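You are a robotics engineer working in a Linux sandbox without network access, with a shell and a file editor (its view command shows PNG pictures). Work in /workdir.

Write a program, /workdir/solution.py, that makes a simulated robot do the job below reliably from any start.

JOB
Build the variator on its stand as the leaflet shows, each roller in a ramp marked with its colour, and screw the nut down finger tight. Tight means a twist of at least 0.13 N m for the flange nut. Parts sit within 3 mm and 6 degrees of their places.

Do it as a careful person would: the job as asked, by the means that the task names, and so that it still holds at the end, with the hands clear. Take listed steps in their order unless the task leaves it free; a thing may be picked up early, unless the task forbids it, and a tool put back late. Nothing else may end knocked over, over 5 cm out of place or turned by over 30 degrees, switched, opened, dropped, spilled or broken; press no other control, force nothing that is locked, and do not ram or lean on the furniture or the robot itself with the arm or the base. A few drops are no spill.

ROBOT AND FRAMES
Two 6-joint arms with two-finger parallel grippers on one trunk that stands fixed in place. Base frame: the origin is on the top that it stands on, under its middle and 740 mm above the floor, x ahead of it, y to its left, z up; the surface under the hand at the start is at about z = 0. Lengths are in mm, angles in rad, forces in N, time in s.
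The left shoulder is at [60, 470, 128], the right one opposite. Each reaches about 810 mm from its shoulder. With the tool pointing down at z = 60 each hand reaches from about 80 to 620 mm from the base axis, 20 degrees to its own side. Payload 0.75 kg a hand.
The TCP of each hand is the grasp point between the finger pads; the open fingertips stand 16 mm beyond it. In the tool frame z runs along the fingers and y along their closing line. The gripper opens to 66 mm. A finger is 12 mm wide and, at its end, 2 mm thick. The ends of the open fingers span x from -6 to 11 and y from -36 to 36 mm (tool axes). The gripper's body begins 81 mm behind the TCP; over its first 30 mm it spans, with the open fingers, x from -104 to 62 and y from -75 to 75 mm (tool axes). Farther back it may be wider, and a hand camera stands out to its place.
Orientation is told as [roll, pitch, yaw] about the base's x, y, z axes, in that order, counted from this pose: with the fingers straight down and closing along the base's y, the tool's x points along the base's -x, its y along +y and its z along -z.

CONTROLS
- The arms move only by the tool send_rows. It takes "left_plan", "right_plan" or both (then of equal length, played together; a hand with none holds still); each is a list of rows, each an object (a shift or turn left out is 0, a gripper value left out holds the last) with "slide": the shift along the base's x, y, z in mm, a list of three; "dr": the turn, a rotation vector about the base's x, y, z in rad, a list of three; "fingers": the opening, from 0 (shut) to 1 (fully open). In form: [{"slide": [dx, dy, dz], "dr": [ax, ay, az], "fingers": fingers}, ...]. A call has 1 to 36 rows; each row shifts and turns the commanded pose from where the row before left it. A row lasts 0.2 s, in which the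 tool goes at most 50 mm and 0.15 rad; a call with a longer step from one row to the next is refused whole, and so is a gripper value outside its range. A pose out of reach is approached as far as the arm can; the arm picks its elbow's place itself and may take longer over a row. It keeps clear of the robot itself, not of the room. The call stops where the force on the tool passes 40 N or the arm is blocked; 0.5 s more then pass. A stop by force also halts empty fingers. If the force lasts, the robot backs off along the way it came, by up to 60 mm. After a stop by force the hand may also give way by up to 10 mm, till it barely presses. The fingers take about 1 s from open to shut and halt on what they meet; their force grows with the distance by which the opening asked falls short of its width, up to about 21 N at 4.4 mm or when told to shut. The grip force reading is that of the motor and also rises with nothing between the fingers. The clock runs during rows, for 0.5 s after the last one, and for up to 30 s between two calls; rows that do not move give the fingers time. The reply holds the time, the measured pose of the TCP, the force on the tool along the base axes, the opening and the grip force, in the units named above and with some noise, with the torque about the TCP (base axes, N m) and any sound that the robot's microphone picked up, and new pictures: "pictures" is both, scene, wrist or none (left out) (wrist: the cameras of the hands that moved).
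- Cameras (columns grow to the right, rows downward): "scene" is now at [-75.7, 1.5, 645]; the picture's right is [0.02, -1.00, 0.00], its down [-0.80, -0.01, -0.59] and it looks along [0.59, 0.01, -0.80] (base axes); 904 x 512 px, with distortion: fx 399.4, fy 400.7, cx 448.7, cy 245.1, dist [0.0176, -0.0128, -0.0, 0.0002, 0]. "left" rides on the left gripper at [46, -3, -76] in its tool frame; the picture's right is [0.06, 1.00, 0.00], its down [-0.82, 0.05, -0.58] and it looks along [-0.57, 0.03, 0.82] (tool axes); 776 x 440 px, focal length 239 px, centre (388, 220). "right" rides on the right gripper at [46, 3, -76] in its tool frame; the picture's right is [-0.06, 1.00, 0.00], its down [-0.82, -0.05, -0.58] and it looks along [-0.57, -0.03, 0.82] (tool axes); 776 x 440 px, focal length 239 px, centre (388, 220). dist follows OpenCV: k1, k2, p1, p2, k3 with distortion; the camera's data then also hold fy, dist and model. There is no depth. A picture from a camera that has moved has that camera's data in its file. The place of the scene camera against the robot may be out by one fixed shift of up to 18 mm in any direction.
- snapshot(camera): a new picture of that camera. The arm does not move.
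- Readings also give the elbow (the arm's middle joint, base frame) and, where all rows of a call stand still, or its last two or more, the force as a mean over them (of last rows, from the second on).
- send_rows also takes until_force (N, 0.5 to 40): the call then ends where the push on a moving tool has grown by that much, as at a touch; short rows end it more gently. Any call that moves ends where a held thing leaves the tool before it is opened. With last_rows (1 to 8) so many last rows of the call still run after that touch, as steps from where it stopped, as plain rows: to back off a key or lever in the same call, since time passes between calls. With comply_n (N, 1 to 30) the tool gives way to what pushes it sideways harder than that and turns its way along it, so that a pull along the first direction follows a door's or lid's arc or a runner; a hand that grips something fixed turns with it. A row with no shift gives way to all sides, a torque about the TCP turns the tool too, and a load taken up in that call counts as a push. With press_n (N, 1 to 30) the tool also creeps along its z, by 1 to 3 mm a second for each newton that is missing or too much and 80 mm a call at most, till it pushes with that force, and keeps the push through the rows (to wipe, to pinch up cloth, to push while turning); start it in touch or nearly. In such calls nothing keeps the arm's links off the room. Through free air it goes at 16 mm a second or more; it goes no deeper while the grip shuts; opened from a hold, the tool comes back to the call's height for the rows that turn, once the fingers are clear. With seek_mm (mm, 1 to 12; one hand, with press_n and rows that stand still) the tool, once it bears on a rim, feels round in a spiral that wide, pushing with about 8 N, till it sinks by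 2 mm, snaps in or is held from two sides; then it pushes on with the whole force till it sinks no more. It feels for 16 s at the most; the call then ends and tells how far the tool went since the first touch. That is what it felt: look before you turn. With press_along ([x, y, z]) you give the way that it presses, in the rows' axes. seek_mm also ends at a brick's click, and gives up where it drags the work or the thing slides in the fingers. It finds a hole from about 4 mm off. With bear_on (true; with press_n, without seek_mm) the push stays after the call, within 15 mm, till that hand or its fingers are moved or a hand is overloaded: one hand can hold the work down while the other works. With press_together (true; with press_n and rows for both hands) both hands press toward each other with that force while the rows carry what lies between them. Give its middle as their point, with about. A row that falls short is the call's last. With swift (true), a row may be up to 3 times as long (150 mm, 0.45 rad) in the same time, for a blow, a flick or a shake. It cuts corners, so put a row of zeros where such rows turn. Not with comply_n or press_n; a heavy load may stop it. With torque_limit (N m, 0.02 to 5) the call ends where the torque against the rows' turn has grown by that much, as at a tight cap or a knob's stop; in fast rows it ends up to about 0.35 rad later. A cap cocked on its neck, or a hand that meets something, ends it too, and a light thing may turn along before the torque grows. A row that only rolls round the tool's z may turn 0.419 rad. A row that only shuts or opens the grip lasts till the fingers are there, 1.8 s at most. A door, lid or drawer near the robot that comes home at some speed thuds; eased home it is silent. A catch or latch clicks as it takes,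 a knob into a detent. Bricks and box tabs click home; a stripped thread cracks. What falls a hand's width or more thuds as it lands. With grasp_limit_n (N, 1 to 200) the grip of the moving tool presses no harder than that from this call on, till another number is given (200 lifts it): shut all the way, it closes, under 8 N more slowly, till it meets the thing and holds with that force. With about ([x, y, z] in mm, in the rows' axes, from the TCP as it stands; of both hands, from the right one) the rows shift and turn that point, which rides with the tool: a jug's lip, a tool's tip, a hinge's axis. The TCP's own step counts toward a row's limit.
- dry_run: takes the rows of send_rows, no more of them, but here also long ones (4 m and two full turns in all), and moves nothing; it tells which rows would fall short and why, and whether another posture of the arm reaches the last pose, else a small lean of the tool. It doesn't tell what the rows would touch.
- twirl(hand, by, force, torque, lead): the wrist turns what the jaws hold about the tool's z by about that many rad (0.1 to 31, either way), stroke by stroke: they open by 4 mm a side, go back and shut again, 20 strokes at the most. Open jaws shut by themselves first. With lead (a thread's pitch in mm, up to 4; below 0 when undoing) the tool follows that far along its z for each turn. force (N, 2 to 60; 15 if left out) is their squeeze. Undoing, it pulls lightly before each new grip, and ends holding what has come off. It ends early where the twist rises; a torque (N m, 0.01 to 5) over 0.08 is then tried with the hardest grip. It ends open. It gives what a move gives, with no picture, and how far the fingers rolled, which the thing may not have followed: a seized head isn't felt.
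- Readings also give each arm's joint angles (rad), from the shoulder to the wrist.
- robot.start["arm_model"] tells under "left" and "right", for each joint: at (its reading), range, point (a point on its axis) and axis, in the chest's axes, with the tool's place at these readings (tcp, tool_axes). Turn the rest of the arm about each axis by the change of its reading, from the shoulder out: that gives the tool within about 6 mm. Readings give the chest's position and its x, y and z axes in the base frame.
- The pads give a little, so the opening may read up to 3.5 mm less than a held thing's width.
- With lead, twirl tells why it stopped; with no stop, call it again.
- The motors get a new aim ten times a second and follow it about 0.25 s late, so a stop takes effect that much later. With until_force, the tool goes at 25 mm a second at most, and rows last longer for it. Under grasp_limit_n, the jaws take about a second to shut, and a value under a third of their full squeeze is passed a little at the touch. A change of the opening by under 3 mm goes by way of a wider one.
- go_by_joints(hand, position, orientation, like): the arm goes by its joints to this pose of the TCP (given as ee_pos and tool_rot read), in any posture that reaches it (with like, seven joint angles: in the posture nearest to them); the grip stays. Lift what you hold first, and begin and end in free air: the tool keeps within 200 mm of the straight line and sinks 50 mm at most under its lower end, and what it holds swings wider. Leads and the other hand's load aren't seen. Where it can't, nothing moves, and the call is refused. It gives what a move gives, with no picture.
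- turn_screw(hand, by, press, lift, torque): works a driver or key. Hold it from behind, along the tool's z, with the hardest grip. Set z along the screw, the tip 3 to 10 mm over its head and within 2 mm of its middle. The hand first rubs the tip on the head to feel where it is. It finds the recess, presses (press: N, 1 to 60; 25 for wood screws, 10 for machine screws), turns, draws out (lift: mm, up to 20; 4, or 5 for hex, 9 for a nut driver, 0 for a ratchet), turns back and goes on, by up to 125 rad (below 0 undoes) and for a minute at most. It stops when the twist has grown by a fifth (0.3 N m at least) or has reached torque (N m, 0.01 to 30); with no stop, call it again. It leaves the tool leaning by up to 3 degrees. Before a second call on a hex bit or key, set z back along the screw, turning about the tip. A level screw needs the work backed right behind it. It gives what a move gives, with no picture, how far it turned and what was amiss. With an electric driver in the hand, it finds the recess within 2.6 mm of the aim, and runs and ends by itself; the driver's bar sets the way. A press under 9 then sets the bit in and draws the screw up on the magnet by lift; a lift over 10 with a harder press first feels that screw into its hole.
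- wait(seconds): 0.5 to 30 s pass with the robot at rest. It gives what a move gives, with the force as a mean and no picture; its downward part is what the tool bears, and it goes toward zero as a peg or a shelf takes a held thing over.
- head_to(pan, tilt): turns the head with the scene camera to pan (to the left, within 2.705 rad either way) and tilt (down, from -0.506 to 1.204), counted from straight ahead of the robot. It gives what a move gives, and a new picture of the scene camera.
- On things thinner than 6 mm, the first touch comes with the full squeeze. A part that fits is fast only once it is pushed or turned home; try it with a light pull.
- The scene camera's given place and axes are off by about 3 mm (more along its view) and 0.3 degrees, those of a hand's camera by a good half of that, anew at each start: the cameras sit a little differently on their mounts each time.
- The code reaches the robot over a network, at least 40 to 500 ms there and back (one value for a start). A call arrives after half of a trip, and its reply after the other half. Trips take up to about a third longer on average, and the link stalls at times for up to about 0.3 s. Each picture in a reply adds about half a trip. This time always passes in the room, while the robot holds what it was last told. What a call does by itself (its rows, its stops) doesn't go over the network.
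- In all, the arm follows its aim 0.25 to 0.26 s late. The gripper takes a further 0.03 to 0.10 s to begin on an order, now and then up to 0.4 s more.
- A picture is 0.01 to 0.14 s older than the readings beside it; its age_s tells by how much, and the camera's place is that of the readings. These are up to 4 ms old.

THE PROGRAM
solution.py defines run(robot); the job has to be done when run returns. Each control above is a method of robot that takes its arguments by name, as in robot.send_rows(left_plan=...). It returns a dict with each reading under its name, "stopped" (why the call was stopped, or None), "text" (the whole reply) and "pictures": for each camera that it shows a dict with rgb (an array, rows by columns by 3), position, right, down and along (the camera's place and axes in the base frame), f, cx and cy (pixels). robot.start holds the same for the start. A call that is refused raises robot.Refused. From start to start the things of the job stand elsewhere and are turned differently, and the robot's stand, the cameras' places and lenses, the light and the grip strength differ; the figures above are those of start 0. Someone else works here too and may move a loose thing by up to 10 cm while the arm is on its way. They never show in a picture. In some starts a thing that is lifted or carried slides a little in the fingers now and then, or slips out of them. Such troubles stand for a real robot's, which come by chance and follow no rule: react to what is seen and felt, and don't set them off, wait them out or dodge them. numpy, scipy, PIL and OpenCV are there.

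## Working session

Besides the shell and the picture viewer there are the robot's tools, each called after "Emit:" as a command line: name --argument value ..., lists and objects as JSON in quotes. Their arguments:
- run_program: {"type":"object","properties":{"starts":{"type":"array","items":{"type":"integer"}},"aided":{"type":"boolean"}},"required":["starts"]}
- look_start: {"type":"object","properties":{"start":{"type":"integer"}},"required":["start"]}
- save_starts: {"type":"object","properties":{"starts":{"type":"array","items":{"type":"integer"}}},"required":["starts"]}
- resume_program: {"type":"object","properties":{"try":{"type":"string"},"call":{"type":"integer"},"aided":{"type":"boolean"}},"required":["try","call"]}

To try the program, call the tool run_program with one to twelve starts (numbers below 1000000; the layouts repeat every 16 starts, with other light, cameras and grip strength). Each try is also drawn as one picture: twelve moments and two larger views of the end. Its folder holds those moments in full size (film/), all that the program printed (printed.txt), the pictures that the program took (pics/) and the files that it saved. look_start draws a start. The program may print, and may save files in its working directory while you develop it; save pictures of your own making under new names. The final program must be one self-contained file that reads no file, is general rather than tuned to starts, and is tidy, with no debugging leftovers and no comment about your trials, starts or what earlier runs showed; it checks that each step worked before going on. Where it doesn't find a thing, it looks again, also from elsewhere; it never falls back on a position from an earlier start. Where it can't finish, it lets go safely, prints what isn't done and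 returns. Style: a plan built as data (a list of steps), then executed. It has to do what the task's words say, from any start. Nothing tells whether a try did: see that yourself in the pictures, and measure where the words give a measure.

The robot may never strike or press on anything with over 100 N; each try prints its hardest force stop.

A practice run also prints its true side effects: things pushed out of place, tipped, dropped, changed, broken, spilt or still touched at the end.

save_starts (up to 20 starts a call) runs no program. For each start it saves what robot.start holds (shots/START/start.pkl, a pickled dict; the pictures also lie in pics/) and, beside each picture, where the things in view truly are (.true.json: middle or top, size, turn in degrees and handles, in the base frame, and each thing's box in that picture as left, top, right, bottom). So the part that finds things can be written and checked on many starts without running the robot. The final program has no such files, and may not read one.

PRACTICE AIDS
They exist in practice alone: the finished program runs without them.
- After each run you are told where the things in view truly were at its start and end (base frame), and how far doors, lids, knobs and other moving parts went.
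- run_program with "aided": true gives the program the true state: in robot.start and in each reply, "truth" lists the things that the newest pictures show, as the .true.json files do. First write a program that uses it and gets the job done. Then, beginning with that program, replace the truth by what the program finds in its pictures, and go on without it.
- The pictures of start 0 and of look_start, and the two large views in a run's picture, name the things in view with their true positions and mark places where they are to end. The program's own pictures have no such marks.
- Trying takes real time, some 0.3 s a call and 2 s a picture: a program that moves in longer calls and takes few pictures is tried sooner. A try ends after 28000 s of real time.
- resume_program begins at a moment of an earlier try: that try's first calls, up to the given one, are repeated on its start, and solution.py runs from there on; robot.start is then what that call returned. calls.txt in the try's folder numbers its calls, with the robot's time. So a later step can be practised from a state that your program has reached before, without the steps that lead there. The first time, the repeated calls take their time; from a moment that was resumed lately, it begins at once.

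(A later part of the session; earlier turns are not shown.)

```bash
cd /workdir; cat src/7_cell.py
```

```text
# ---------------------------------------------------------------- handling the parts

HEAD_POSES = [(0.0, 0.95), (0.3, 1.0), (-0.3, 1.0)]
VANTAGES = np.array([[90, 0, 0], [-100, 0, 0], [80, -190, 0], [-80, -190, 0], [80, 200, 0], [-80, 200, 0]])
FOUND = 0.5                                                    # share of edges that shows a part

# The uppermost thing on the stand, from which the hands take their bearings: its shape and pose,
# and the height of its foot on the stand.
Landmark = namedtuple("Landmark", "shape pose seat")


class Cell:
    """The robot at its bench: it finds parts, takes them and carries them."""

    def __init__(self, robot):
        self.robot = robot
        self.arms = self.left, self.right = Arm(self, "left"), Arm(self, "right")
        self.bench = self.planner = self.landmark = None
        self.loose = [SLEEVE, PULLEY, PLATE, NUT] + 3 * ROLLERS

    def call(self, control, **arguments):
        reply = getattr(self.robot, control)(**arguments)
        for arm in self.arms:
            arm.read(reply)
        return reply

    def travel(self, arm, goal, opening=None, look=False):
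        arm.move(*self.planner.route(arm, goal), pace=22.0 if arm.hold else 35.0, opening=opening, look=look)

    def park(self, arm):
        home = Pose(flat(arm.shoulder) + [270, 0, 200], TOOL_DOWN)
        if norm(arm.pose.p - home.p) < 30:
            return
        if self.planner:
            self.travel(arm, home)
        else:
            arm.move(arm.within_reach(arm.pose.at_height(max(arm.pose.p[2], home.p[2]))), home)

    def survey(self, head=0):
        """Clears the scene camera's view and looks the bench over."""
        for arm in sorted(self.arms, key=lambda arm: abs(arm.pose.p[1] - arm.shoulder[1])):
            self.park(arm)
        pan, tilt = HEAD_POSES[head % len(HEAD_POSES)]
        picture = self.call("head_to", pan=pan, tilt=tilt)["pictures"]["scene"]
        bench = self.bench or Bench(picture)
        view = bench.view_of(picture)
        stand = bench.find_stand(view)
        if stand and norm(stand.p - bench.stand.p) > 12:
            moved = upright(stand.p, bench.stand.yaw + wrap(stand.yaw - bench.stand.yaw, np.pi))
            self.landmark = self.landmark._replace(pose=moved @ bench.stand.inverse() @ self.landmark.pose)
            bench.stand = moved
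        bench.survey(view, self.loose)
        if not self.bench:
            bench.rails = [Post(spot, 36, RAIL_TOP) for kind in ROLLERS for spot in bench.spots[kind.name][:3]]
            self.bench, self.planner = bench, Planner(bench, self.right)
            self.landmark = Landmark(bare_stand, bench.stand, 0.0)

    def call_up(self, arm):
        """Makes room for an arm, and has it measure its errors against the stand if it hasn't yet."""
        self.park(self.left if arm is self.right else self.right)
        if len(arm.sightings) >= 2:
            return
        shape, known, _ = self.landmark
        tips = []
        for swivel, lean, distance in ((-0.55, 0, 150), (0.45, 0.3, 130), (-1.35, 0.15, 125), (0, 0, 115)):
            tool = self.planner.viewpoint(arm, self.bench.stand.p, distance, swivel, lean)
            if tool is None or len(arm.sightings) == 3:
                continue
            self.travel(arm, tool, FULL_OPENING, look=True)
            fit = fit_shape(View(arm.picture, arm.mount), fingertips(arm.width), upright(np.zeros(3)),
                            [2, 2, 2, 1e-4, 1e-4, 1e-4], (10, 7, 5, 3, 2, 2))
            if fit.share > max(tips, default=FOUND):
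                arm.mount = arm.mount.shifted(-fit.pose.p)
                tips.append(fit.share)
            view, slack = arm.look(), [20, 20, 20, 0.1, 0.1, 0.1]
            poses = [Pose(known.p + dz * Z, turn(a * DEG * Z) @ known.R) for a in range(-9, 10, 3) for dz in (-10, 0, 10)]
            fit = best_fit(view, shape, poses, 25 if arm.sightings else 50, slack)
            fit = max(fit, fit_shape(view, shape, fit.pose, slack, (12, 8, 6, 4, 3, 2, 2)), key=lambda fit: fit.share)
            if fit.share > FOUND:
                arm.calibrate(known @ fit.pose.inverse() @ view.camera)
        if len(arm.sightings) < 2:
            raise Failed(f"the {arm.side} hand's camera did not make out the stand")

    # -- finding

    def look_at(self, spot, distance):
        """Points the nearer hand at a spot, and gives its arm; None if it cannot."""
        left, right = (norm(flat(spot - arm.shoulder)) for arm in self.arms)
        arm = self.right if right < max(left, 590) else self.left
        self.call_up(arm)
        for swivel in (0, 0.7, -0.7, 1.4, -1.4):
            tool = self.planner.viewpoint(arm, spot, distance, swivel)
            if tool:
                self.travel(arm, tool, FULL_OPENING, look=True)
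                return arm
        return None

    def inspect(self, kind, spot):
        """Looks closely at a spot, and again if the part seems to lie off it; gives the arm that
        looked and the part's pose, or None."""
        seen = spot
        for radius in (48, 20):
            aim, arm = seen, self.look_at(seen, 80)
            if arm is None:
                return None
            view = arm.look()
            self.bench.hide_leaflet(view)
            fit = self.bench.search(view, kind, aim, radius)
            seen = middle_of(kind, fit.pose)
            if fit.share < 0.6 * kind.proof or norm(flat(seen - aim)) < 18:
                break
        if fit.share < kind.proof or (kind is SLEEVE and self.bench.search(view, NUT, seen, 14).share > fit.share):
            return None
        self.bench.forget(kind, spot)
        self.bench.note(kind, fit.pose)
        return arm, fit.pose

    def likely_spots(self, kind):
        """Where the part was last seen, then where the scene camera sees one, then the hand cameras."""
        yield from self.bench.spots[kind.name][:1]
        for head in range(len(HEAD_POSES)):
            self.survey(head)
            yield from self.bench.spots[kind.name][:2 + head]
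        for offset in VANTAGES:
            arm = self.look_at(self.bench.stand.p + offset, 220)
            yield from self.bench.spots_in(arm.look(), self.loose, kind)[:2] if arm else []

    def find(self, kind):
        for spot in self.likely_spots(kind):
            found = self.inspect(kind, spot)
            if found:
                return found
        raise Failed(f"no {kind.name} was found")

    # -- taking and setting down

    def follow(self, arm, kind, part, shift):
        """The part's pose as the hand sees it now."""
        fit = fit_shape(arm.look(), kind.shape, part, slack_of(kind, part, shift), (2 * shift, 6, 4, 3, 2, 2))
        if fit.share < 0.7 * kind.proof or norm(fit.pose.p - part.p) > 2.5 * shift:
            raise Failed(f"the {kind.name} is no longer where it was seen")
        return fit.pose

    def pick(self, arm, kind, part, tool):
        """Takes a part with this grip, looking again on the way in."""
        grip, width = part.inverse() @ tool, width_of(kind, part)
        tips = tool.points(FINGERTIP)
        clear = 8 + np.max((tips - part.points(cylinder(min(kind.radius, 16), kind.height))) @ tool.axis)
        self.travel(arm, backed(tool, clear + 15), width + SPARE_OPENING)
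        arm.move(backed(tool, clear), pace=12.0, look=True)
        part = self.follow(arm, kind, part, 5)
        arm.move(backed(part @ grip, clear - 4), part @ grip, pace=8.0)
        for _ in range(3):
            arm.settle(part @ grip, 0.7)
            part = self.follow(arm, kind, part, 3)
            if norm((part @ grip).p - arm.pose.p) < 1.3:
                break
        held = arm.pose.inverse() @ part
        arm.set_fingers(0)
        if abs(arm.width - width + 0.7) > 2.5:
            arm.set_fingers(width + SPARE_OPENING)
            raise Failed(f"the fingers did not close well on the {kind.name}")
        self.bench.forget(kind, middle_of(kind, part))
        arm.hold = Hold(kind, held.shifted(-held.points(kind.grip * Z)[1] * Y), arm.width)
        arm.move(arm.within_reach(arm.pose.shifted(22 * Z)), pace=10.0, look=True)
        self.check_hold(arm)

    def check_hold(self, arm):
        """Measures how the part lies in the fingers; it may have turned, slid or swung there."""
        kind, held, _ = arm.hold
        by_its_ends = abs(held.axis[1]) > 0.5
        view, slack = arm.look(upright(np.zeros(3))), [2, 0.7, 2, 0.02, 1e-4 if by_its_ends else 0.05, 0.02]
        fit = fit_shape(view, kind.shape, held, slack)
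        if fit.share < FOUND:
            pivot = Pose(held.points(kind.grip * Z), np.eye(3))
            poses = [(pivot @ Pose(dz * Z, turn(a * DEG * Y)) @ pivot.inverse()) @ held
                     for dz in (-3, 0, 3, 6, 10) for a in ([0] if by_its_ends else range(-24, 25, 8))]
            slid = best_fit(view, kind.shape, poses, 6, slack)
            fit = slid if slid.share > max(fit.share + 0.1, 0.8 * FOUND) else fit
        if kind.radius > 20:
            poses = [fit.pose @ upright(np.zeros(3), a * DEG) for a in np.arange(-15, 16, 1.5)]
            fit = max(fit, best_fit(view, kind.shape, poses, 1, slack), key=lambda fit: fit.share)
        if fit.share > 0.5 * FOUND:
            arm.hold = arm.hold._replace(pose=fit.pose)

    def let_go(self, arm, spare, rise):
        arm.relax()
        arm.set_fingers(arm.width + spare)
        arm.move(arm.within_reach(arm.pose.shifted(rise * Z)), pace=10.0, free=False)

    def set_down(self, arm, landing):
        kind = arm.hold.kind
        self.travel(arm, landing.shifted(14 * Z) @ arm.hold.pose.inverse(), look=True)
        self.check_hold(arm)
        tool = landing @ arm.hold.pose.inverse()
        arm.move(tool.shifted(6 * Z), pace=8.0)
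        for depth in (2, 6, 10):
            arm.move(tool.shifted(-depth * Z), pace=4.0, free=False)
            if arm.pose.p[2] > tool.p[2] - depth + 1.8:
                break
        self.let_go(arm, SPARE_OPENING, 25)
        self.bench.note(kind, landing)

    def put_aside(self, arm):
        """Sets down whatever the hand holds."""
        kind, held, _ = arm.hold
        places = self.bench.places(kind, arm.pose.p, self.right.shoulder)
        for level in (kind in ROLLERS, kind not in ROLLERS):
            landing = self.planner.landing(arm, kind, held, places, level)
            if landing:
                return self.set_down(arm, landing)
        raise Failed(f"no place was found for the {kind.name}")

    def fetch(self, kind):
        """Gets a part into the right hand, passing it over or setting it upright first if need be."""
        for arm in self.arms:
            if arm.hold:
                self.put_aside(arm)
        for _ in range(5):
            arm, part = self.find(kind)
            tool = self.planner.fitting_grip(kind, part) if arm is self.right else None
            if tool:
                return self.pick(arm, kind, part, tool)
            part, tool, landing = self.planner.transfer(arm, kind, part)
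            self.pick(arm, kind, part, tool)
            self.set_down(arm, landing)
        raise Failed(f"the {kind.name} could not be brought within reach")
```

```bash
cd /workdir; cat src/8_job.py
```

```text
# ---------------------------------------------------------------- building the variator

LEAFLET_SPIN = -88 * DEG                                       # the leaflet has a red ramp on the right
THIRD = 120 * DEG
RAMP_ENTRY, RAMP_REST, RAMP_HEIGHT = 29.5, 27.6, 16.4          # a roller's middle in the pulley's frame
PITCH = 1.25
STROKE = 2.6                                                   # the last joint swings this far each way
TIGHT = 0.13


class Builder(Cell):
    """The steps of the job. Each has a check that goes by what the right hand sees or feels."""

    def __init__(self, robot):
        super().__init__(robot)
        self.laid, self.astray, self.twist = [], False, 0.0

    def on_stand(self, height, spin=0.0):
        """A pose on the stand's axis, turned by the spin against the uppermost thing on it."""
        return self.landmark.pose @ upright((height - self.landmark.seat) * Z, spin)

    def take_bearings(self, view):
        """Measures the uppermost thing on the stand anew; False if the view should show it and doesn't."""
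        shape, pose, _ = self.landmark
        fit = fit_shape(view, shape, pose, [1.5, 1.5, 1, 0.004, 0.004, 0.05], (6, 6, 4, 3, 2, 2))
        if fit.count <= 40:
            return True
        if fit.share < 0.8 * FOUND:
            poses = [pose @ upright(np.zeros(3), a * DEG) for a in range(-12, 13, 3)]
            fit = best_fit(view, shape, poses, 12, [5, 5, 1, 0.004, 0.004, 0.05])
        if fit.share < 0.8 * FOUND:
            return False
        self.landmark = self.landmark._replace(pose=upright(fit.pose.p, fit.pose.yaw))
        return True

    def view_past_load(self, arm):
        view = arm.look()
        for radius, top, _ in arm.hold.kind.body:
            view.hide((arm.pose @ arm.hold.pose).points(cylinder(radius, top)))
        return view

    def view_stand(self, spot, lean=0.0):
        """Looks at a spot on the stand, turning the wrist no more than need be."""
        arm = self.right
        self.call_up(arm)
        swivel = np.clip(wrap(yaw_of(arm.pose) - arm.bearing(spot)), -1.6, 1.6) if lean == 0 else 0.0
        tool = self.planner.viewpoint(arm, spot, 55, swivel, lean)
        if tool is None:
            raise Failed("the right hand cannot look at the stand")
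        self.travel(arm, tool, FULL_OPENING, look=True)
        return arm.look()

    def handiest(self, seats):
        """Of these equal poses for the held part, the one that turns the wrist least."""
        arm = self.right
        return min(seats, key=lambda seat: abs(wrap(yaw_of(seat @ arm.hold.pose.inverse()) - arm.bearing(seat.p))))

    def find(self, kind):
        """A part that was last seen on its way to the stand is first looked for there."""
        astray, self.astray = self.astray, False
        if astray:
            view = self.view_stand(self.on_stand(PLATE.seat).p, 0.15)
            self.take_bearings(view)
            for seat in self.laid * (PLATE in self.loose):
                view.hide(seat.points(cylinder(9.5, 14)))
            if kind is NUT or kind in ROLLERS:
                decks = [PLATE.seat + 5] if kind is NUT else [PULLEY.seat + 8, PULLEY.seat + WALL_TOP]
                floors = [self.on_stand(deck).p[2] for deck in decks]
                fit = search(view, kind, self.on_stand(decks[0] + kind.height / 2).p, 48, floors)
            else:
                poses = [self.on_stand(kind.seat + up, a * DEG)
                         for up in np.arange(0, kind.entries[0], 4) for a in kind.rests[0].spins]
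                fit = best_fit(view, kind.shape, poses, 5, slack_of(kind, poses[0], 3))
            if fit.share > kind.proof:
                return self.right, fit.pose
        return super().find(kind)

    def put_aside(self, arm):
        super().put_aside(arm)
        self.astray = False

    # -- fitting a part

    def gap(self, seat):
        """How far the held part is above this pose."""
        return float(((self.right.pose @ self.right.hold.pose).p - seat.p)[2])

    def steer(self, part, **manner):
        self.right.move(part @ self.right.hold.pose.inverse(), **manner)

    def feel_in(self, seat, gap):
        """Circles with a light push until the part, which has met an edge, sinks."""
        arm = self.right
        spin = 2.5 * DEG if arm.hold.kind is PLATE else 0.0
        for radius in (0.8, 1.6, 2.6):
            for a in np.arange(7) * 60 * DEG:
                R = turn(spin * np.cos(3 * a) * radius * Z) @ seat.R
                self.steer(Pose(seat.p + radius * toward(a) + (gap - 5) * Z, R), pace=1.5, free=False)
                if self.gap(seat) < gap - 2.5:
                    return
        raise Failed(f"the {arm.hold.kind.name} does not go in")

    def lower(self, seat, end):
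        """Lowers the held part stage by stage to this height over its seat; below 0 it is pressed on."""
        enough = max(end, 0) + 2.8
        for _ in range(20):
            gap = self.gap(seat)
            aim = gap - 8 if gap > enough + 6 else end
            self.steer(seat.shifted(aim * Z), pace=4.0, free=False)
            if self.gap(seat) > max(aim + 4, enough):
                self.check_hold(self.right)
            if self.gap(seat) > max(aim + 4, enough):
                self.feel_in(seat, self.gap(seat))
            elif aim == end:
                return
        raise Failed(f"the {self.right.hold.kind.name} does not reach its seat")

    def line_up(self, seat_of, entry):
        """Brings the held part in line with its seat, just above an edge that it has to pass."""
        arm = self.right
        self.check_hold(arm)
        self.take_bearings(self.view_past_load(arm))
        above = seat_of().shifted((entry + 3) * Z)
        self.steer(above, pace=6.0)
        arm.settle(above @ arm.hold.pose.inverse())

    def fit_in(self, seat_of, push=3.0):
        """Brings the held part to its seat; where it does not go in, it is drawn back and lined up anew."""
        arm, self.astray = self.right, True
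        first, *later = arm.hold.kind.entries
        for attempt in range(3):
            self.travel(arm, seat_of().shifted((first + 12) * Z) @ arm.hold.pose.inverse(), look=True)
            if attempt == 0 and not self.take_bearings(self.view_past_load(arm)):
                self.survey()
                continue
            try:
                self.line_up(seat_of, first)
                for entry in later:
                    self.lower(seat_of(), entry + 4)
                    self.line_up(seat_of, entry)
                return self.lower(seat_of(), -push)
            except Failed:
                if not arm.hold:
                    raise
                self.steer(seat_of().shifted((first + 12) * Z), pace=5.0, free=False)
        raise Failed(f"the {arm.hold.kind.name} does not go in")

    def mount(self, kind):
        """Slides the sleeve, the pulley or the ramp plate down the shaft."""
        self.fetch(kind)
        spins = np.arange(0, 2 * np.pi, 10 * DEG if kind is SLEEVE else THIRD)
        if kind is PULLEY:
            spins += LEAFLET_SPIN - self.landmark.pose.yaw
        spin = self.handiest([self.on_stand(kind.seat, a) for a in spins]).yaw - self.landmark.pose.yaw
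        self.fit_in(lambda: self.on_stand(kind.seat, spin))
        self.let_go(self.right, 13, 25)

    def tick_off(self, kind):
        self.loose.remove(kind)
        self.astray = False

    def is_mounted(self, kind):
        view = self.view_stand(self.on_stand(PLATE.seat).p, 0.3)
        spins = [0] if kind is SLEEVE else range(0, 120, 6)
        seats = [self.on_stand(kind.seat, a * DEG) for a in spins]
        fit = best_fit(view, kind.shape, seats, 2, [1, 1, 3, 0.02, 0.02, 0.1])
        if fit.share < FOUND or abs(fit.pose.p[2] - seats[0].p[2]) > 2.5:
            return False
        spin = wrap(fit.pose.yaw - self.landmark.pose.yaw, THIRD)
        if kind is PLATE and abs(spin) > 4 * DEG:
            return False
        if kind is SLEEVE:
            self.landmark = self.landmark._replace(shape=sleeved_stand)
        else:
            self.landmark = Landmark(pulley if kind is PULLEY else covered_pulley, self.on_stand(kind.seat, spin), kind.seat)
        self.take_bearings(view)
        self.tick_off(kind)
        self.bench.built += [(radius, kind.seat + top, bore) for radius, top, bore in kind.body]
        return True

    # -- the rollers

    def in_ramp(self, ramp, radius):
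        """Where a roller's middle is in this ramp, with x pointing outward; ramps count from a red one."""
        return self.on_stand(PULLEY.seat + RAMP_HEIGHT, ramp * 60 * DEG) @ upright(radius * X)

    def lay_roller(self, kind, ramp):
        self.fetch(kind)
        arm = self.right
        about_face = abs(wrap(self.in_ramp(ramp, 0).yaw - arm.bearing(self.bench.stand.p))) > np.pi / 2

        def seat_of():
            """Between the ramp's walls, as deep as it goes with the fingertips above them."""
            middle = self.in_ramp(ramp, RAMP_ENTRY)
            tips = RAMP_HEIGHT + middle_of(kind, arm.hold.pose)[2] - FINGERTIP[2]
            R = tool_turn(middle.yaw + about_face * np.pi) @ arm.hold.pose.R
            return Pose(middle.p + max(WALL_TOP + 1.8 - tips, 0) * Z - kind.height / 2 * R[:, 2], R)

        self.fit_in(seat_of, push=0.0)
        self.let_go(arm, 9, 25)

    def is_laid(self, kind, ramp):
        """The roller's colour has to show in the ramp: with its outline, or else from two sides."""
        for lean in (0.0, 0.35):
            view = self.view_stand(self.in_ramp(ramp, RAMP_REST).p, lean)
            self.take_bearings(view)
            middle = self.in_ramp(ramp, RAMP_REST)
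            hue = view.hue(middle.points(disc(3.5, 1) + 6 * Z)) * (1 if kind is RED_ROLLER else -1)
            if np.percentile(hue, 25) < 0.08:
                return False
            seat = middle @ Pose(-kind.height / 2 * Y, turn(-np.pi / 2 * X))
            fit = best_fit(view, kind.shape, [seat], 4, [3, 3, 1, 0.03, 0.03, 0.1])
            if fit.share > FOUND and np.all(abs(middle.inverse().points(middle_of(kind, fit.pose))) < [4, 3.5, 2.5]):
                break
        self.tick_off(kind)
        self.laid.append(seat)
        return True

    # -- the nut

    def see_nut(self, view):
        """The nut on the shaft, or None."""
        poses = [self.on_stand(height, a * DEG) for height in np.arange(NUT.seat, SHAFT_TOP, 2.0) for a in range(0, 60, 10)]
        fit = best_fit(view, nut, poses, 1, [0.5, 0.5, 3, 0.01, 0.01, 0.2])
        return fit.pose if fit.share > 0.7 * FOUND else None

    def start_nut(self):
        """Sets the nut on the shaft's end and gives it its first turns."""
        self.fetch(NUT)
        arm, rest = self.right, SHAFT_TOP - NUT.entries[0]
        spin = self.handiest([self.on_stand(rest, a * DEG) for a in range(0, 360, 10)]).yaw - self.landmark.pose.yaw
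        self.fit_in(lambda: self.on_stand(rest, spin))
        arm.relax(down=8.0)
        arm.roll(STROKE + 0.2 - arm.order[5], 0.12, torque_limit=0.25)
        arm.relax()
        arm.set_fingers(30)

    def nut_is_on(self):
        pose = self.see_nut(self.view_stand(self.on_stand(NUT.seat).p))
        if pose:
            self.tick_off(NUT)
        return pose is not None

    def grip_nut(self):
        """Takes the nut by two flats, with the wrist wound back; gives its height over its seat."""
        arm = self.right
        if norm(flat(arm.pose.p - self.landmark.pose.p)) > 4 or arm.pose.tilt < np.pi - 0.1 or arm.pose.p[2] > 110:
            above = Pose(self.on_stand(SHAFT_TOP + 32).p, tool_turn(arm.bearing(self.bench.stand.p) + 1.5))
            self.travel(arm, above, 32)
        arm.roll(-STROKE - arm.order[5], 0.41, look=True)
        view = arm.look()
        self.take_bearings(view)
        pose = self.see_nut(view)
        if pose is None:
            raise Failed("the nut is not seen on the shaft")
        yaw = yaw_of(arm.pose)
        yaw += wrap(pose.yaw + np.pi / 2 - yaw + 0.2, 60 * DEG) - 0.2
        for over_flange in (2.2, 4.2):
            tool = Pose(pose.p + (NUT.body[0][1] + over_flange + FINGERTIP[2]) * Z, tool_turn(yaw))
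            arm.move(tool, pace=6.0)
            arm.settle(tool, 0.9)
            arm.set_fingers(0)
            if abs(arm.width - NUT.width + 0.7) < 2:
                return pose.p[2] - self.on_stand(NUT.seat).p[2]
            arm.set_fingers(30)
        raise Failed("the fingers did not close well on the nut")

    def stroke(self, step, idle):
        """Turns the held nut until the wrist is at its end or the twist rises; tells whether it rose.
        idle collects the twist that is read while the nut runs freely."""
        arm, end = self.right, STROKE + 0.15
        for _ in range(int(np.ceil((end - arm.order[5]) / 2.0))):
            stopped = arm.roll(min(end - arm.order[5], 2.0), step, torque_limit=0.2)
            if arm.width < NUT.width - 5:
                return False
            if stopped or arm.twist > np.median(idle) + 0.14:
                return True
            idle.append(arm.twist)
        return False

    def snug(self, idle):
        """Twists the seated nut a little at a time; the mean of three readings counts as its twist."""
        arm, readings = self.right, []
        while len(readings) < 8 and self.twist < 2 * TIGHT and arm.order[5] < arm.limits[5, 1] - 0.08:
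            arm.roll(0.03, 0.015)
            readings.append(arm.twist - np.median(idle))
            self.twist = max(self.twist, sum(readings[-3:]) / 3)

    def tighten_nut(self):
        """Screws the nut down stroke by stroke; where it binds above its seat, it is first undone a little."""
        arm, idle, self.twist, snugged = self.right, [0.05], 0.0, 0
        for _ in range(16):
            height = self.grip_nut()
            arm.relax(down=5.0 if height > 5 else 3.0)
            if self.stroke(0.14 if height > 2.5 else 0.07, idle):
                if height > 4.5:
                    arm.roll(max(-2.0, -STROKE - 0.2 - arm.order[5]), 0.14)
                else:
                    self.snug(idle)
                    snugged += 1
            arm.relax()
            arm.set_fingers(30)
            if self.twist > (1.35 if snugged < 3 else 1) * TIGHT:
                return arm.move(arm.pose.shifted(25 * Z), pace=10.0, free=False)
        raise Failed("the nut does not come tight")

    def nut_is_tight(self):
        view = self.view_stand(self.on_stand(NUT.seat).p, 0.45)
        self.take_bearings(view)
        pose = self.see_nut(view)
        return pose is not None and pose.p[2] < self.on_stand(NUT.seat + 1.8).p[2] and self.twist > TIGHT

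    # -- beginning and end

    def get_ready(self):
        self.survey()
        self.call_up(self.right)

    def is_ready(self):
        return len(self.right.sightings) >= 2

    def clear_hands(self):
        for arm in self.arms:
            if arm.hold:
                self.put_aside(arm)
            self.park(arm)

    def hands_are_clear(self):
        return all(not arm.hold and arm.pose.p[2] > 150 for arm in self.arms)


# ---------------------------------------------------------------- the plan

Step = namedtuple("Step", "title action check arguments")

PLAN = [
    Step("find the stand and the parts", Builder.get_ready, Builder.is_ready, ()),
    Step("slide the sleeve onto the shaft", Builder.mount, Builder.is_mounted, (SLEEVE,)),
    Step("slide the pulley onto the sleeve", Builder.mount, Builder.is_mounted, (PULLEY,)),
    *(Step(f"lay {kind.name} {n + 1} in a ramp of its colour", Builder.lay_roller, Builder.is_laid, (kind, 2 * n + first))
      for first, kind in enumerate(ROLLERS) for n in range(3)),
    Step("set the ramp plate on, its slides over the ribs", Builder.mount, Builder.is_mounted, (PLATE,)),
    Step("start the flange nut on the thread", Builder.start_nut, Builder.nut_is_on, ()),
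    Step("screw the flange nut down finger tight", Builder.tighten_nut, Builder.nut_is_tight, ()),
    Step("take the hands clear", Builder.clear_hands, Builder.hands_are_clear, ()),
]
TRIES = 5


def carry_out(builder, step):
    """Tries a step until its check passes, and tells whether it did."""
    for _ in range(TRIES):
        try:
            step.action(builder, *step.arguments)
        except (Failed, builder.robot.Refused) as trouble:
            print(f"{step.title}: {trouble}")
        try:
            if not any(arm.hold for arm in builder.arms) and step.check(builder, *step.arguments):
                return True
        except (Failed, builder.robot.Refused) as trouble:
            print(f"checking '{step.title}': {trouble}")
    return False


def run(robot):
    builder = Builder(robot)
    for number, step in enumerate(PLAN):
        if not carry_out(builder, step):
            carry_out(builder, PLAN[-1])
            print("Not done: " + "; ".join(step.title for step in PLAN[number:-1] or [step]))
            return
    print(f"The variator is built; the nut took {builder.twist:.2f} N m.")
```

```bash
cd /workdir; cat dev/hooks.py dev/build.sh dev/sum.sh; cat dev/devlib.py; cat dev/sv2.py dev/fv.py
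```

```text
# ======== development harness (not part of the final program)
import signal, pickle, traceback, glob, os, sys, time, functools
np.set_printoptions(precision=1,suppress=True,linewidth=200)
cv2.setNumThreads(1)
REPLAY=None
class Recorder:
    def __init__(s,robot):
        s.r=robot; s.Refused=getattr(robot,'Refused',KeyError); s.log=[]; s.t=0; s.old=[]; s.truth=[]
        if REPLAY:
            st,log=pickle.load(open(glob.glob('/workdir/runs/'+REPLAY[0]+'*')[0]+'/rec.pkl','rb')); s.st=st; s.start=s.unpack(st); s.old=log[:REPLAY[1]]
        else: s.start=robot.start; s.st=s.pack(s.start,'start')
    def pack(s,r,tag):
        r=dict(r); out={}
        for k,p in (r.get('pictures') or {}).items():
            f=os.path.abspath(f'rec/{tag}_{k}.png'); os.makedirs('rec',exist_ok=True); cv2.imwrite(f,p['rgb'][...,::-1],[cv2.IMWRITE_PNG_COMPRESSION,1]); out[k]={**p,'rgb':f}
        r['pictures']=out; return r
    def unpack(s,r):
        r=dict(r); r['pictures']={k:{**p,'rgb':cv2.imread(p['rgb'])[...,::-1].copy()} for k,p in r['pictures'].items()}; return r
    def __getattr__(s,name):
        def f(**a):
            n=len(s.log); signal.setitimer(signal.ITIMER_PROF,90)
            if s.t>1800: raise SystemError('too long')
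            if n<len(s.old):
                assert s.old[n][0]==name,(n,name,s.old[n][0]); s.log.append(s.old[n]); r=s.unpack(s.old[n][2])
                if n+1==len(s.old): print('---- live')
            else:
                r=getattr(s.r,name)(**a); s.log.append((name,a,s.pack(r,n+1)))
                if n%10==0: s.dump()
            s.t=r.get('t',s.t); s.last=r
            if r.get('truth'): s.truth=r['truth']
            if r.get('stopped'): say('STOPPED',r['stopped'])
            if r.get('sound'): say('SOUND',r['sound'])
            return r
        return f
    def dump(s): pickle.dump((s.st,s.log),open('rec.pkl','wb'))
REC=None; DEPTH=[0]; FITS=[]
def say(*a): print('%4d %3d'%(REC.t,len(REC.log)),'  '*DEPTH[0],*a,flush=True)
def show(x):
    if isinstance(x,Kind): return x.name
    if isinstance(x,Arm): return x.side
    if isinstance(x,Fit): return 'fit%s sh%.2f n%d'%(show(x.pose),x.share,x.count)
    if isinstance(x,Pose): return '%s<t%.0f y%.0f>'%(x.p,min(x.tilt,np.pi-x.tilt)/DEG,(yaw_of(x) if x.tilt>2 else x.yaw if x.tilt<1.2 else heading(x.axis))/DEG)
    if isinstance(x,View) or callable(x): return ''
    if isinstance(x,(tuple,list)): return '('+' '.join(map(show,x))+')'
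    if isinstance(x,float): return '%.2f'%x
    return str(x)
def traced(cls,name,after=None,quiet=False):
    f=getattr(cls,name)
    @functools.wraps(f)
    def g(self,*a,**k):
        if not quiet: say(name,*map(show,a))
        DEPTH[0]+=1
        try: r=f(self,*a,**k)
        except Failed as e: say('FAILED',e); raise
        finally: DEPTH[0]-=1
        if quiet or r is not None or after: say(name,"->",show(r) if r is not None and name!="roll" else "",after(self,*a) if after else '')
        return r
    setattr(cls,name,g); return g
def watched(name):
    f=globals()[name]
    def g(view,what,*a,**k):
        g0=getattr(watched,'inside',0); watched.inside=g0+1
        try: r=f(view,what,*a,**k)
        finally: watched.inside=g0
        if not g0 and view.rgb.shape[0]==440 and not (callable(what) and 'fingertips' in what.__qualname__ and r.share>.8):
            sh=what.shape if isinstance(what,Kind) else what; nm=what.name if isinstance(what,Kind) else next((k.name for k in ROLLERS if k.shape is sh),sh.__name__)
            pic=next(p['pictures'] for _,_,p in REC.log[::-1] if any(k!='scene' for k in p['pictures'])); pic=next(v for k,v in pic.items() if k!='scene')
            FITS.append((len(REC.log),nm,pic,tuple(view.camera),cv2.imencode('.png',(view.clear*255).astype(np.uint8))[1],tuple(r.pose),r.share))
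            g1=a[0] if name!='best_fit' else a[0][0]
            say('#%d'%(len(FITS)-1),nm,show(r),'d',r.pose.p-(g1.p if isinstance(g1,Pose) else g1))
        return r
    globals()[name]=g
def truth(name): return [(t['centre'],t.get('yaw'),t.get('tilt')) for t in REC.truth if name in t['name']]
def instrument():
    global PLAN
    for n in('fit_shape','best_fit','search'): watched(n)
    for n in('inspect','pick','set_down','put_aside','feel_in','line_up'): traced(Builder,n)
    traced(Builder,'survey',lambda s,*a:' '.join(k[:3]+k[-2:]+':'+''.join('%d,%d;'%(p[0],p[1]) for p in v[:4]) for k,v in s.bench.spots.items()))
    traced(Builder,'lower',lambda s,seat,end:'gap %.1f %s'%(s.gap(seat),truth(s.right.hold.kind.name.split()[-1]) if s.right.hold.kind not in ROLLERS else ''))
    traced(Builder,'grip_nut',lambda s:'w %.1f %s'%(s.right.width,truth('nut')),True)
    traced(Planner,'transfer',quiet=True)
    traced(Arm,'calibrate',lambda s,c:'%s %s'%(s.errors[:6]/DEG,s.errors[6:12]),True)
    traced(Arm,'set_fingers',lambda s,o:'%s w %.1f'%(round(o),s.width),True)
    traced(Arm,'roll',lambda s,*a:'q %.2f lag %.3f twist %.2f z %.1f'%(s.q[5],s.order[5]-s.q[5],s.twist,s.pose.p[2]),True)
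    traced(Arm,'settle',lambda s,g,*a:'%s'%(g.p-s.pose.p),True)
    new={}
    for st in PLAN:
        for f in(st.action,st.check):
            if f.__name__ not in new: new[f.__name__]=traced(Builder,f.__name__)
    PLAN=[st._replace(action=new[st.action.__name__],check=new[st.check.__name__]) for st in PLAN]
run0=run
def run(robot):
    global REC
    REC=Recorder(robot); out=sys.stdout; sys.stdout=open('out.txt','w'); t0=time.process_time()
    def hang(*a): raise SystemError('hang')
    signal.signal(signal.SIGPROF,hang); signal.setitimer(signal.ITIMER_PROF,90)
    try: instrument(); run0(REC)
    except Exception: traceback.print_exc(file=sys.stdout)
    signal.setitimer(signal.ITIMER_PROF,0); import resource; print('cpu %.0f mem %d'%(time.process_time()-t0,resource.getrusage(0).ru_maxrss//1000))
    sys.stdout.close(); sys.stdout=out; REC.dump(); pickle.dump(FITS,open('fits.pkl','wb'))
#!/bin/sh
cd /workdir; cat src/*.py dev/hooks.py "$@" > solution.py; python -c "import solution" && wc -l solution.py; rm -rf __pycache__
#!/bin/sh
for d in /workdir/runs/$1*; do echo "== ${d##*/} feel_in:$(grep -c 'feel_in \[' $d/out.txt) grips:$(grep -c 'grip_nut ->' $d/out.txt) surveys:$(grep -c 'survey ->' $d/out.txt) $(tail -2 $d/out.txt | tr '\n' ' ' | cut -c1-110)"; grep -E "FAILED|STOPPED|SOUND|Traceback|Error|-> False" $d/out.txt | grep -v "torque grew" | awk '{k=$1 $3; if(k!=p)print; p=k}' | cut -c1-110 | head -${2:-8}; done
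import sys,glob,pickle,os,json
ns={}
SRC=sorted(glob.glob('/workdir/src/*.py'))
for f in SRC: exec(compile(open(f).read(),f,'exec'),globals())
np.set_printoptions(precision=2,suppress=True,linewidth=200)
def overlay(view,items,k=3,box=None,size=None,text=None,mask=True):
    im=np.clip(view.rgb,0,255)
    if mask: im=im*(0.6+0.4*view.clear[...,None])+(1-view.clear[...,None])*[0,0,40]
    im=np.clip(im,0,255).astype(np.uint8)
    px=[outline(view,s,p)[1] for s,p in items]
    if box is None:
        a=np.vstack(px); a=a[(a[:,0]>0)&(a[:,0]<im.shape[1])&(a[:,1]>0)&(a[:,1]<im.shape[0])]
        if len(a)==0: a=np.array([[0,0],[im.shape[1],im.shape[0]]])
        c=(a.min(0)+a.max(0))/2; h=max((a.max(0)-a.min(0)).max()/2+12,30); box=(int(c[0]-h),int(c[1]-h),int(c[0]+h),int(c[1]+h))
    x0,y0,x1,y1=box
    if size: k=size/(x1-x0)
    M=np.array([[k,0,(0.5-x0)*k-.5],[0,k,(0.5-y0)*k-.5]])
    im=cv2.warpAffine(im,M,(int((x1-x0)*k),int((y1-y0)*k)),flags=cv2.INTER_CUBIC)
    for n,p in enumerate(px):
        for u in p@M[:,:2].T+M[:,2]:
            if np.all(abs(u)<1e4): cv2.circle(im,(int(u[0]*16),int(u[1]*16)),20,[(255,0,255),(0,255,255),(255,255,0),(0,0,255)][n%4],-1,cv2.LINE_AA,4)
    if text: cv2.putText(im,text,(4,16),0,0.5,(0,0,0),3); cv2.putText(im,text,(4,16),0,0.5,(255,255,255),1)
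    return im
def save(ims,cols,name='/workdir/v/a.png'):
    h=max(i.shape[0] for i in ims); w=max(i.shape[1] for i in ims)
    W=np.zeros((h*((len(ims)+cols-1)//cols),w*cols,3),np.uint8)
    for n,i in enumerate(ims): W[(n//cols)*h:(n//cols)*h+i.shape[0],(n%cols)*w:(n%cols)*w+i.shape[1]]=i
    cv2.imwrite(name,W[...,::-1])
def read_pose(r,h): return Pose(np.array(r[h+'_ee_pos']),Rotation.from_euler('xyz',r[h+'_tool_rot']).as_matrix()@TOOL_DOWN)
def bundle(mk,par,free,views,poses,slack,iters=(3,2,2,2),verbose=True):
    """mk(par)->shape; joint fit of dims and poses (poses have priors)"""
    par=dict(par); prior=list(poses); poses=list(poses); st=1/np.array(slack,float)
    for reach in iters:
        H=np.zeros((len(free),)*2); g=np.zeros(len(free)); sh=[]
        for i,v in enumerate(views):
            f=fit_shape(v,mk(par),poses[i],slack,(reach+1,reach,reach),prior[i]); poses[i]=pose=f.pose; sh.append(f.share)
            part,px,nm=outline(v,mk(par),pose); seen=v.sees(px)
            s,stg=find_edges(v,px,nm,part.tone,reach)
            w=seen*np.clip((stg-3)/12,0,1)/(1+(s/(0.35*reach))**2)**2
            pts=pose.points(part.points)
            A=np.stack([np.sum((v.project(pts+.01*a)-px)*nm,1)/.01 for a in(X,Y,Z)],1); A=np.c_[A,np.cross(pts-pose.p,A)]
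            B=[]
            for k in free:
                for e in(1e-4,-1e-4,1e-6):
                    p2=outline(v,mk({**par,k:par[k]+e}),pose)[1]
                    if p2.shape==px.shape: break
                B.append(np.sum((p2-px)*nm,1)/e)
            B=np.array(B).T
            AA=A.T@(A*w[:,None])+np.diag(st**2); AB=A.T@(B*w[:,None])
            ga=A.T@(w*s)+st**2*np.r_[prior[i].p-pose.p,turn_vector(prior[i].R@pose.R.T)]
            H+=B.T@(B*w[:,None])-AB.T@np.linalg.solve(AA,AB); g+=B.T@(w*s)-AB.T@np.linalg.solve(AA,ga)
        d=np.linalg.solve(H+np.eye(len(free))*.3,g)
        for k,x in zip(free,d): par[k]+=x
    if verbose: print({k:round(float(par[k]),2) for k in free},'share',np.round(np.percentile(sh,[0,50]),2))
    poses=[fit_shape(v,mk(par),p,slack,(3,2,2),q).pose for v,p,q in zip(views,poses,prior)]
    return par,poses
def unpack(r):
    r=dict(r); r['pictures']={k:{**p,'rgb':cv2.imdecode(p['rgb'],1)} for k,p in r['pictures'].items()}; return r
def load(run):
    st,log=pickle.load(open(run+'/rec.pkl','rb')); return unpack(st),log
class FakeCell:
    def __init__(s,st): s.robot=s; s.start=st
# offline: survey on the parked scene pictures of recorded runs, and Bench on the saved starts
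import sys,time; sys.path.insert(0,'dev')
from devlib import *
def pic(p): return {**p,'rgb':cv2.imread(p['rgb'])[...,::-1].copy()}
np.set_printoptions(precision=0)
for d in sys.argv[1:]:
    st,log=pickle.load(open(glob.glob('runs/'+d)[0]+'/rec.pkl','rb'))
    r=next((r for n,a,r in log if n=='head_to'),None)
    if r is None: continue
    t0=time.time(); p=pic(r['pictures']['scene']); b=Bench(p); v=b.view_of(p); loose=[SLEEVE,PULLEY,PLATE,NUT]+3*ROLLERS; b.survey(v,loose)
    T={t['name']:np.array(t['centre']) for q in [x[2] for x in log[:12][::-1]]+[r] for t in q.get('truth') or []}; off=flat(b.stand.p-T['variator stand'])
    o=''
    for k,n in (('sleeve','steel sleeve'),('pulley','variator pulley'),('ramp plate',)*2,('flange nut',)*2):
        o+=' %s %s'%(k[-5:],'%.0f'%norm(flat(b.spots[k][0]-off-T[n])) if n in T else '?')
    print(d,'%.1fs'%(time.time()-t0),off[:2],o,[len(b.spots[k.name]) for k in ROLLERS])
# view recorded fits: python dev/fv.py run idx...
import sys; sys.path.insert(0,'dev')
from devlib import *
def fits(run): return pickle.load(open(glob.glob('/workdir/runs/'+run+'*')[0]+'/fits.pkl','rb'))
def get(F,i):
    n,nm,pic,cam,clear,pose,share=F[i]
    v=View({**pic,'rgb':cv2.imread(pic['rgb'])[...,::-1]},Pose(*cam)); v.clear=cv2.imdecode(clear,0).astype(np.float32)/255
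    K={k.name:k.shape for k in(SLEEVE,PULLEY,PLATE,NUT,*ROLLERS)}
    return v,K.get(nm) or globals().get(nm),Pose(*pose),share,nm
if __name__=='__main__':
    ims=[]
    for a in sys.argv[1:]:
        if '_' in a: F=fits(a); continue
        v,sh,P,share,nm=get(F,int(a.rstrip('f')))
        ims.append(overlay(v,[(sh,P)],size=int(os.environ.get('S',300)),box=(0,0,776,440) if a.endswith('f') else None,text='%s %s %.2f'%(a,nm,share)))
    save(ims,int(os.environ.get('C',5)))
```

```bash
cd /workdir; head -60 runs/023_start43/out.txt | cut -c1-260; ls runs/023_start43 | head -20; ls runs/023_start43/film | head -20; df -h . | tail -1
```

```text
   0   0  get_ready
   0   0    survey
   5   3    survey ->  sleve:372,243;394,3;337,226;206,32; puley:156,-20;197,-5; ramte:421,-143;248,-204; flaut:404,3;381,249;346,231;212,33; reder:302,-188;247,-251;302,-312; greer:249,-314;248,-188;304,-251;
  13   4    #0 bare_stand fit[288.4 -59.5  12.3]<t2 y-2> sh0.98 n181 d [-12.2  -6.9  12.3]
  13   4    #1 bare_stand fit[288.4 -59.5  12.3]<t2 y-2> sh0.98 n181 d [ 0. -0. -0.]
  13   4    calibrate ->  [ 0.3  0.2  0.1 -2.2 -0.4 -1.7] [ 2.  11.1 -0.4 -0.1  0.1  0. ]
  17   5    #2 bare_stand fit[299.6 -51.4   9.8]<t0 y0> sh0.92 n184 d [-1.   1.3  9.8]
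  17   5    #3 bare_stand fit[299.6 -51.4   9.8]<t0 y0> sh0.92 n184 d [-0. -0. -0.]
  17   5    calibrate ->  [ 0.4  0.3  0.2 -2.2 -0.8 -1.5] [ 3.1  9.8  1.1  0.5  0.3 -0.3]
  23   6    #4 bare_stand fit[301.  -51.6  10.5]<t0 y0> sh0.87 n182 d [ 0.5  1.1 10.5]
  23   6    #5 bare_stand fit[301.  -51.6  10.5]<t0 y0> sh0.87 n182 d [ 0. -0. -0.]
  23   6    calibrate ->  [ 0.6  0.3  0.3 -2.2 -0.8 -1.4] [ 3.7  8.9  1.3  0.1 -0.  -0.4]
  23   6  is_ready
  23   6  is_ready -> True 
  23   6  mount sleeve
  23   6    inspect sleeve [372.1 243.9  29. ]
  32   8      #6 bare_stand fit[298.1 -71.3   8.9]<t2 y3> sh0.84 n190 d [ -2.5 -18.6   8.9]
  32   8      #7 bare_stand fit[298.1 -71.3   8.9]<t2 y3> sh0.84 n190 d [ 0. -0. -0.]
  32   8      calibrate ->  [-0.6 -0.1 -0.1  1.   2.3 -3.2] [10.2  7.1  0.6  0.1  0.1 -0.1]
  37   9      #8 bare_stand fit[301.6 -52.   10.2]<t1 y0> sh0.95 n185 d [ 1.   0.6 10.2]
  37   9      #9 bare_stand fit[301.6 -52.   10.2]<t1 y0> sh0.95 n185 d [-0.  0.  0.]
  37   9      calibrate ->  [-0.1 -0.1 -0.   1.2  2.  -2.7] [14.4 10.   0.6  0.  -0.2 -0. ]
  43  10      #10 bare_stand fit[300.3 -53.   11.3]<t0 y0> sh0.84 n186 d [-0.2 -0.3 11.3]
  43  10      #11 bare_stand fit[300.3 -53.   11.2]<t0 y0> sh0.84 n186 d [-0. -0. -0.]
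  43  10      calibrate ->  [-0.6  0.1 -0.4  1.1  2.  -3.2] [ 9.   9.   0.7  0.   0.2 -0.2]
  49  11      #12 sleeve fit[361.8 237.1  12. ]<t1 y-1> sh0.79 n81 d [-10.3  -6.8 -17. ]
  49  11      #13 flange nut fit[371.4 229.2  10.5]<t0 y22> sh0.56 n72 d [  9.6  -8.  -20.5]
  49  11    inspect -> (left [361.8 237.1  12. ]<t1 y-1>) 
  49  11      FAILED no way was found to take the sleeve from [362. 237.  31.]
  49  11    FAILED no way was found to take the sleeve from [362. 237.  31.]
slide the sleeve onto the shaft: no way was found to take the sleeve from [362. 237.  31.]
  49  11  is_mounted sleeve
  57  13    #14 sleeve fit[298.9 -53.6  25.6]<t0 y0> sh0.24 n82 d [-1.6 -1.  -0.9]
  57  13  is_mounted -> False 
  57  13  mount sleeve
  57  13    inspect sleeve [394.1   3.5  29. ]
  59  14      #15 sleeve fit[398.3  -8.7   8.9]<t0 y-6> sh0.36 n83 d [  4.2 -12.1 -20.1]
  59  14    survey 0
  66  16    survey ->  sleve:372,243;394,3;337,226;206,32; puley:156,-20;197,-6; ramte:421,-143;245,-205; flaut:404,3;381,249;346,231;212,33; reder:302,-188;247,-251;302,-312; greer:249,-314;248,-190;304,-251;
  66  16    inspect sleeve [372.1 243.9  29. ]
  71  17      #16 sleeve fit[361.9 236.6  11.8]<t1 y-2> sh0.85 n81 d [-10.2  -7.3 -17.2]
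  71  17      #17 flange nut fit[366.5 228.6  13.7]<t40 y120> sh0.60 n72 d [  4.8  -8.3 -17.1]
  71  17    inspect -> (left [361.9 236.6  11.8]<t1 y-2>) 
  71  17      FAILED no way was found to take the sleeve from [362. 237.  31.]
  71  17    FAILED no way was found to take the sleeve from [362. 237.  31.]
slide the sleeve onto the shaft: no way was found to take the sleeve from [362. 237.  31.]
  71  17  is_mounted sleeve
  79  19    #18 sleeve fit[298.9 -53.8  24.7]<t0 y0> sh0.28 n82 d [-1.7 -1.1 -1.8]
  79  19  is_mounted -> False 
  79  19  mount sleeve
  79  19    inspect sleeve [394.1   3.5  29. ]
  82  20      #19 sleeve fit[397.8  -8.6   9.2]<t0 y-4> sh0.38 n82 d [  3.7 -12.1 -19.8]
  82  20    survey 0
  88  22    survey ->  sleve:372,243;394,3;337,226;206,32; puley:156,-20;197,-6; ramte:421,-143;246,-204; flaut:404,3;381,249;346,231;212,33; reder:247,-251;302,-188;302,-312; greer:249,-314;250,-190;304,-251;
  88  22    inspect sleeve [372.1 243.9  29. ]
  94  23      #20 sleeve fit[361.8 237.3  12. ]<t1 y-1> sh0.83 n81 d [-10.3  -6.6 -17. ]
  94  23      #21 flange nut fit[371.6 228.1  12.3]<t29 y-118> sh0.63 n71 d [  9.9  -9.4 -18.7]
  94  23    inspect -> (left [361.8 237.3  12. ]<t1 y-1>) 
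  94  23      FAILED no way was found to take the sleeve from [362. 237.  31.]
  94  23    FAILED no way was found to take the sleeve from [362. 237.  31.]
calls.txt
film
film.png
fits.pkl
out.txt
pics
printed.txt
rec
rec.pkl
solution.py
00_0s.png
01_13s.png
02_33s.png
03_49s.png
04_65s.png
05_72s.png
06_88s.png
07_102s.png
08_112s.png
09_128s.png
10_145s.png
11_152s.png
/dev/vda        252G  4.6G   77G   6% /
```

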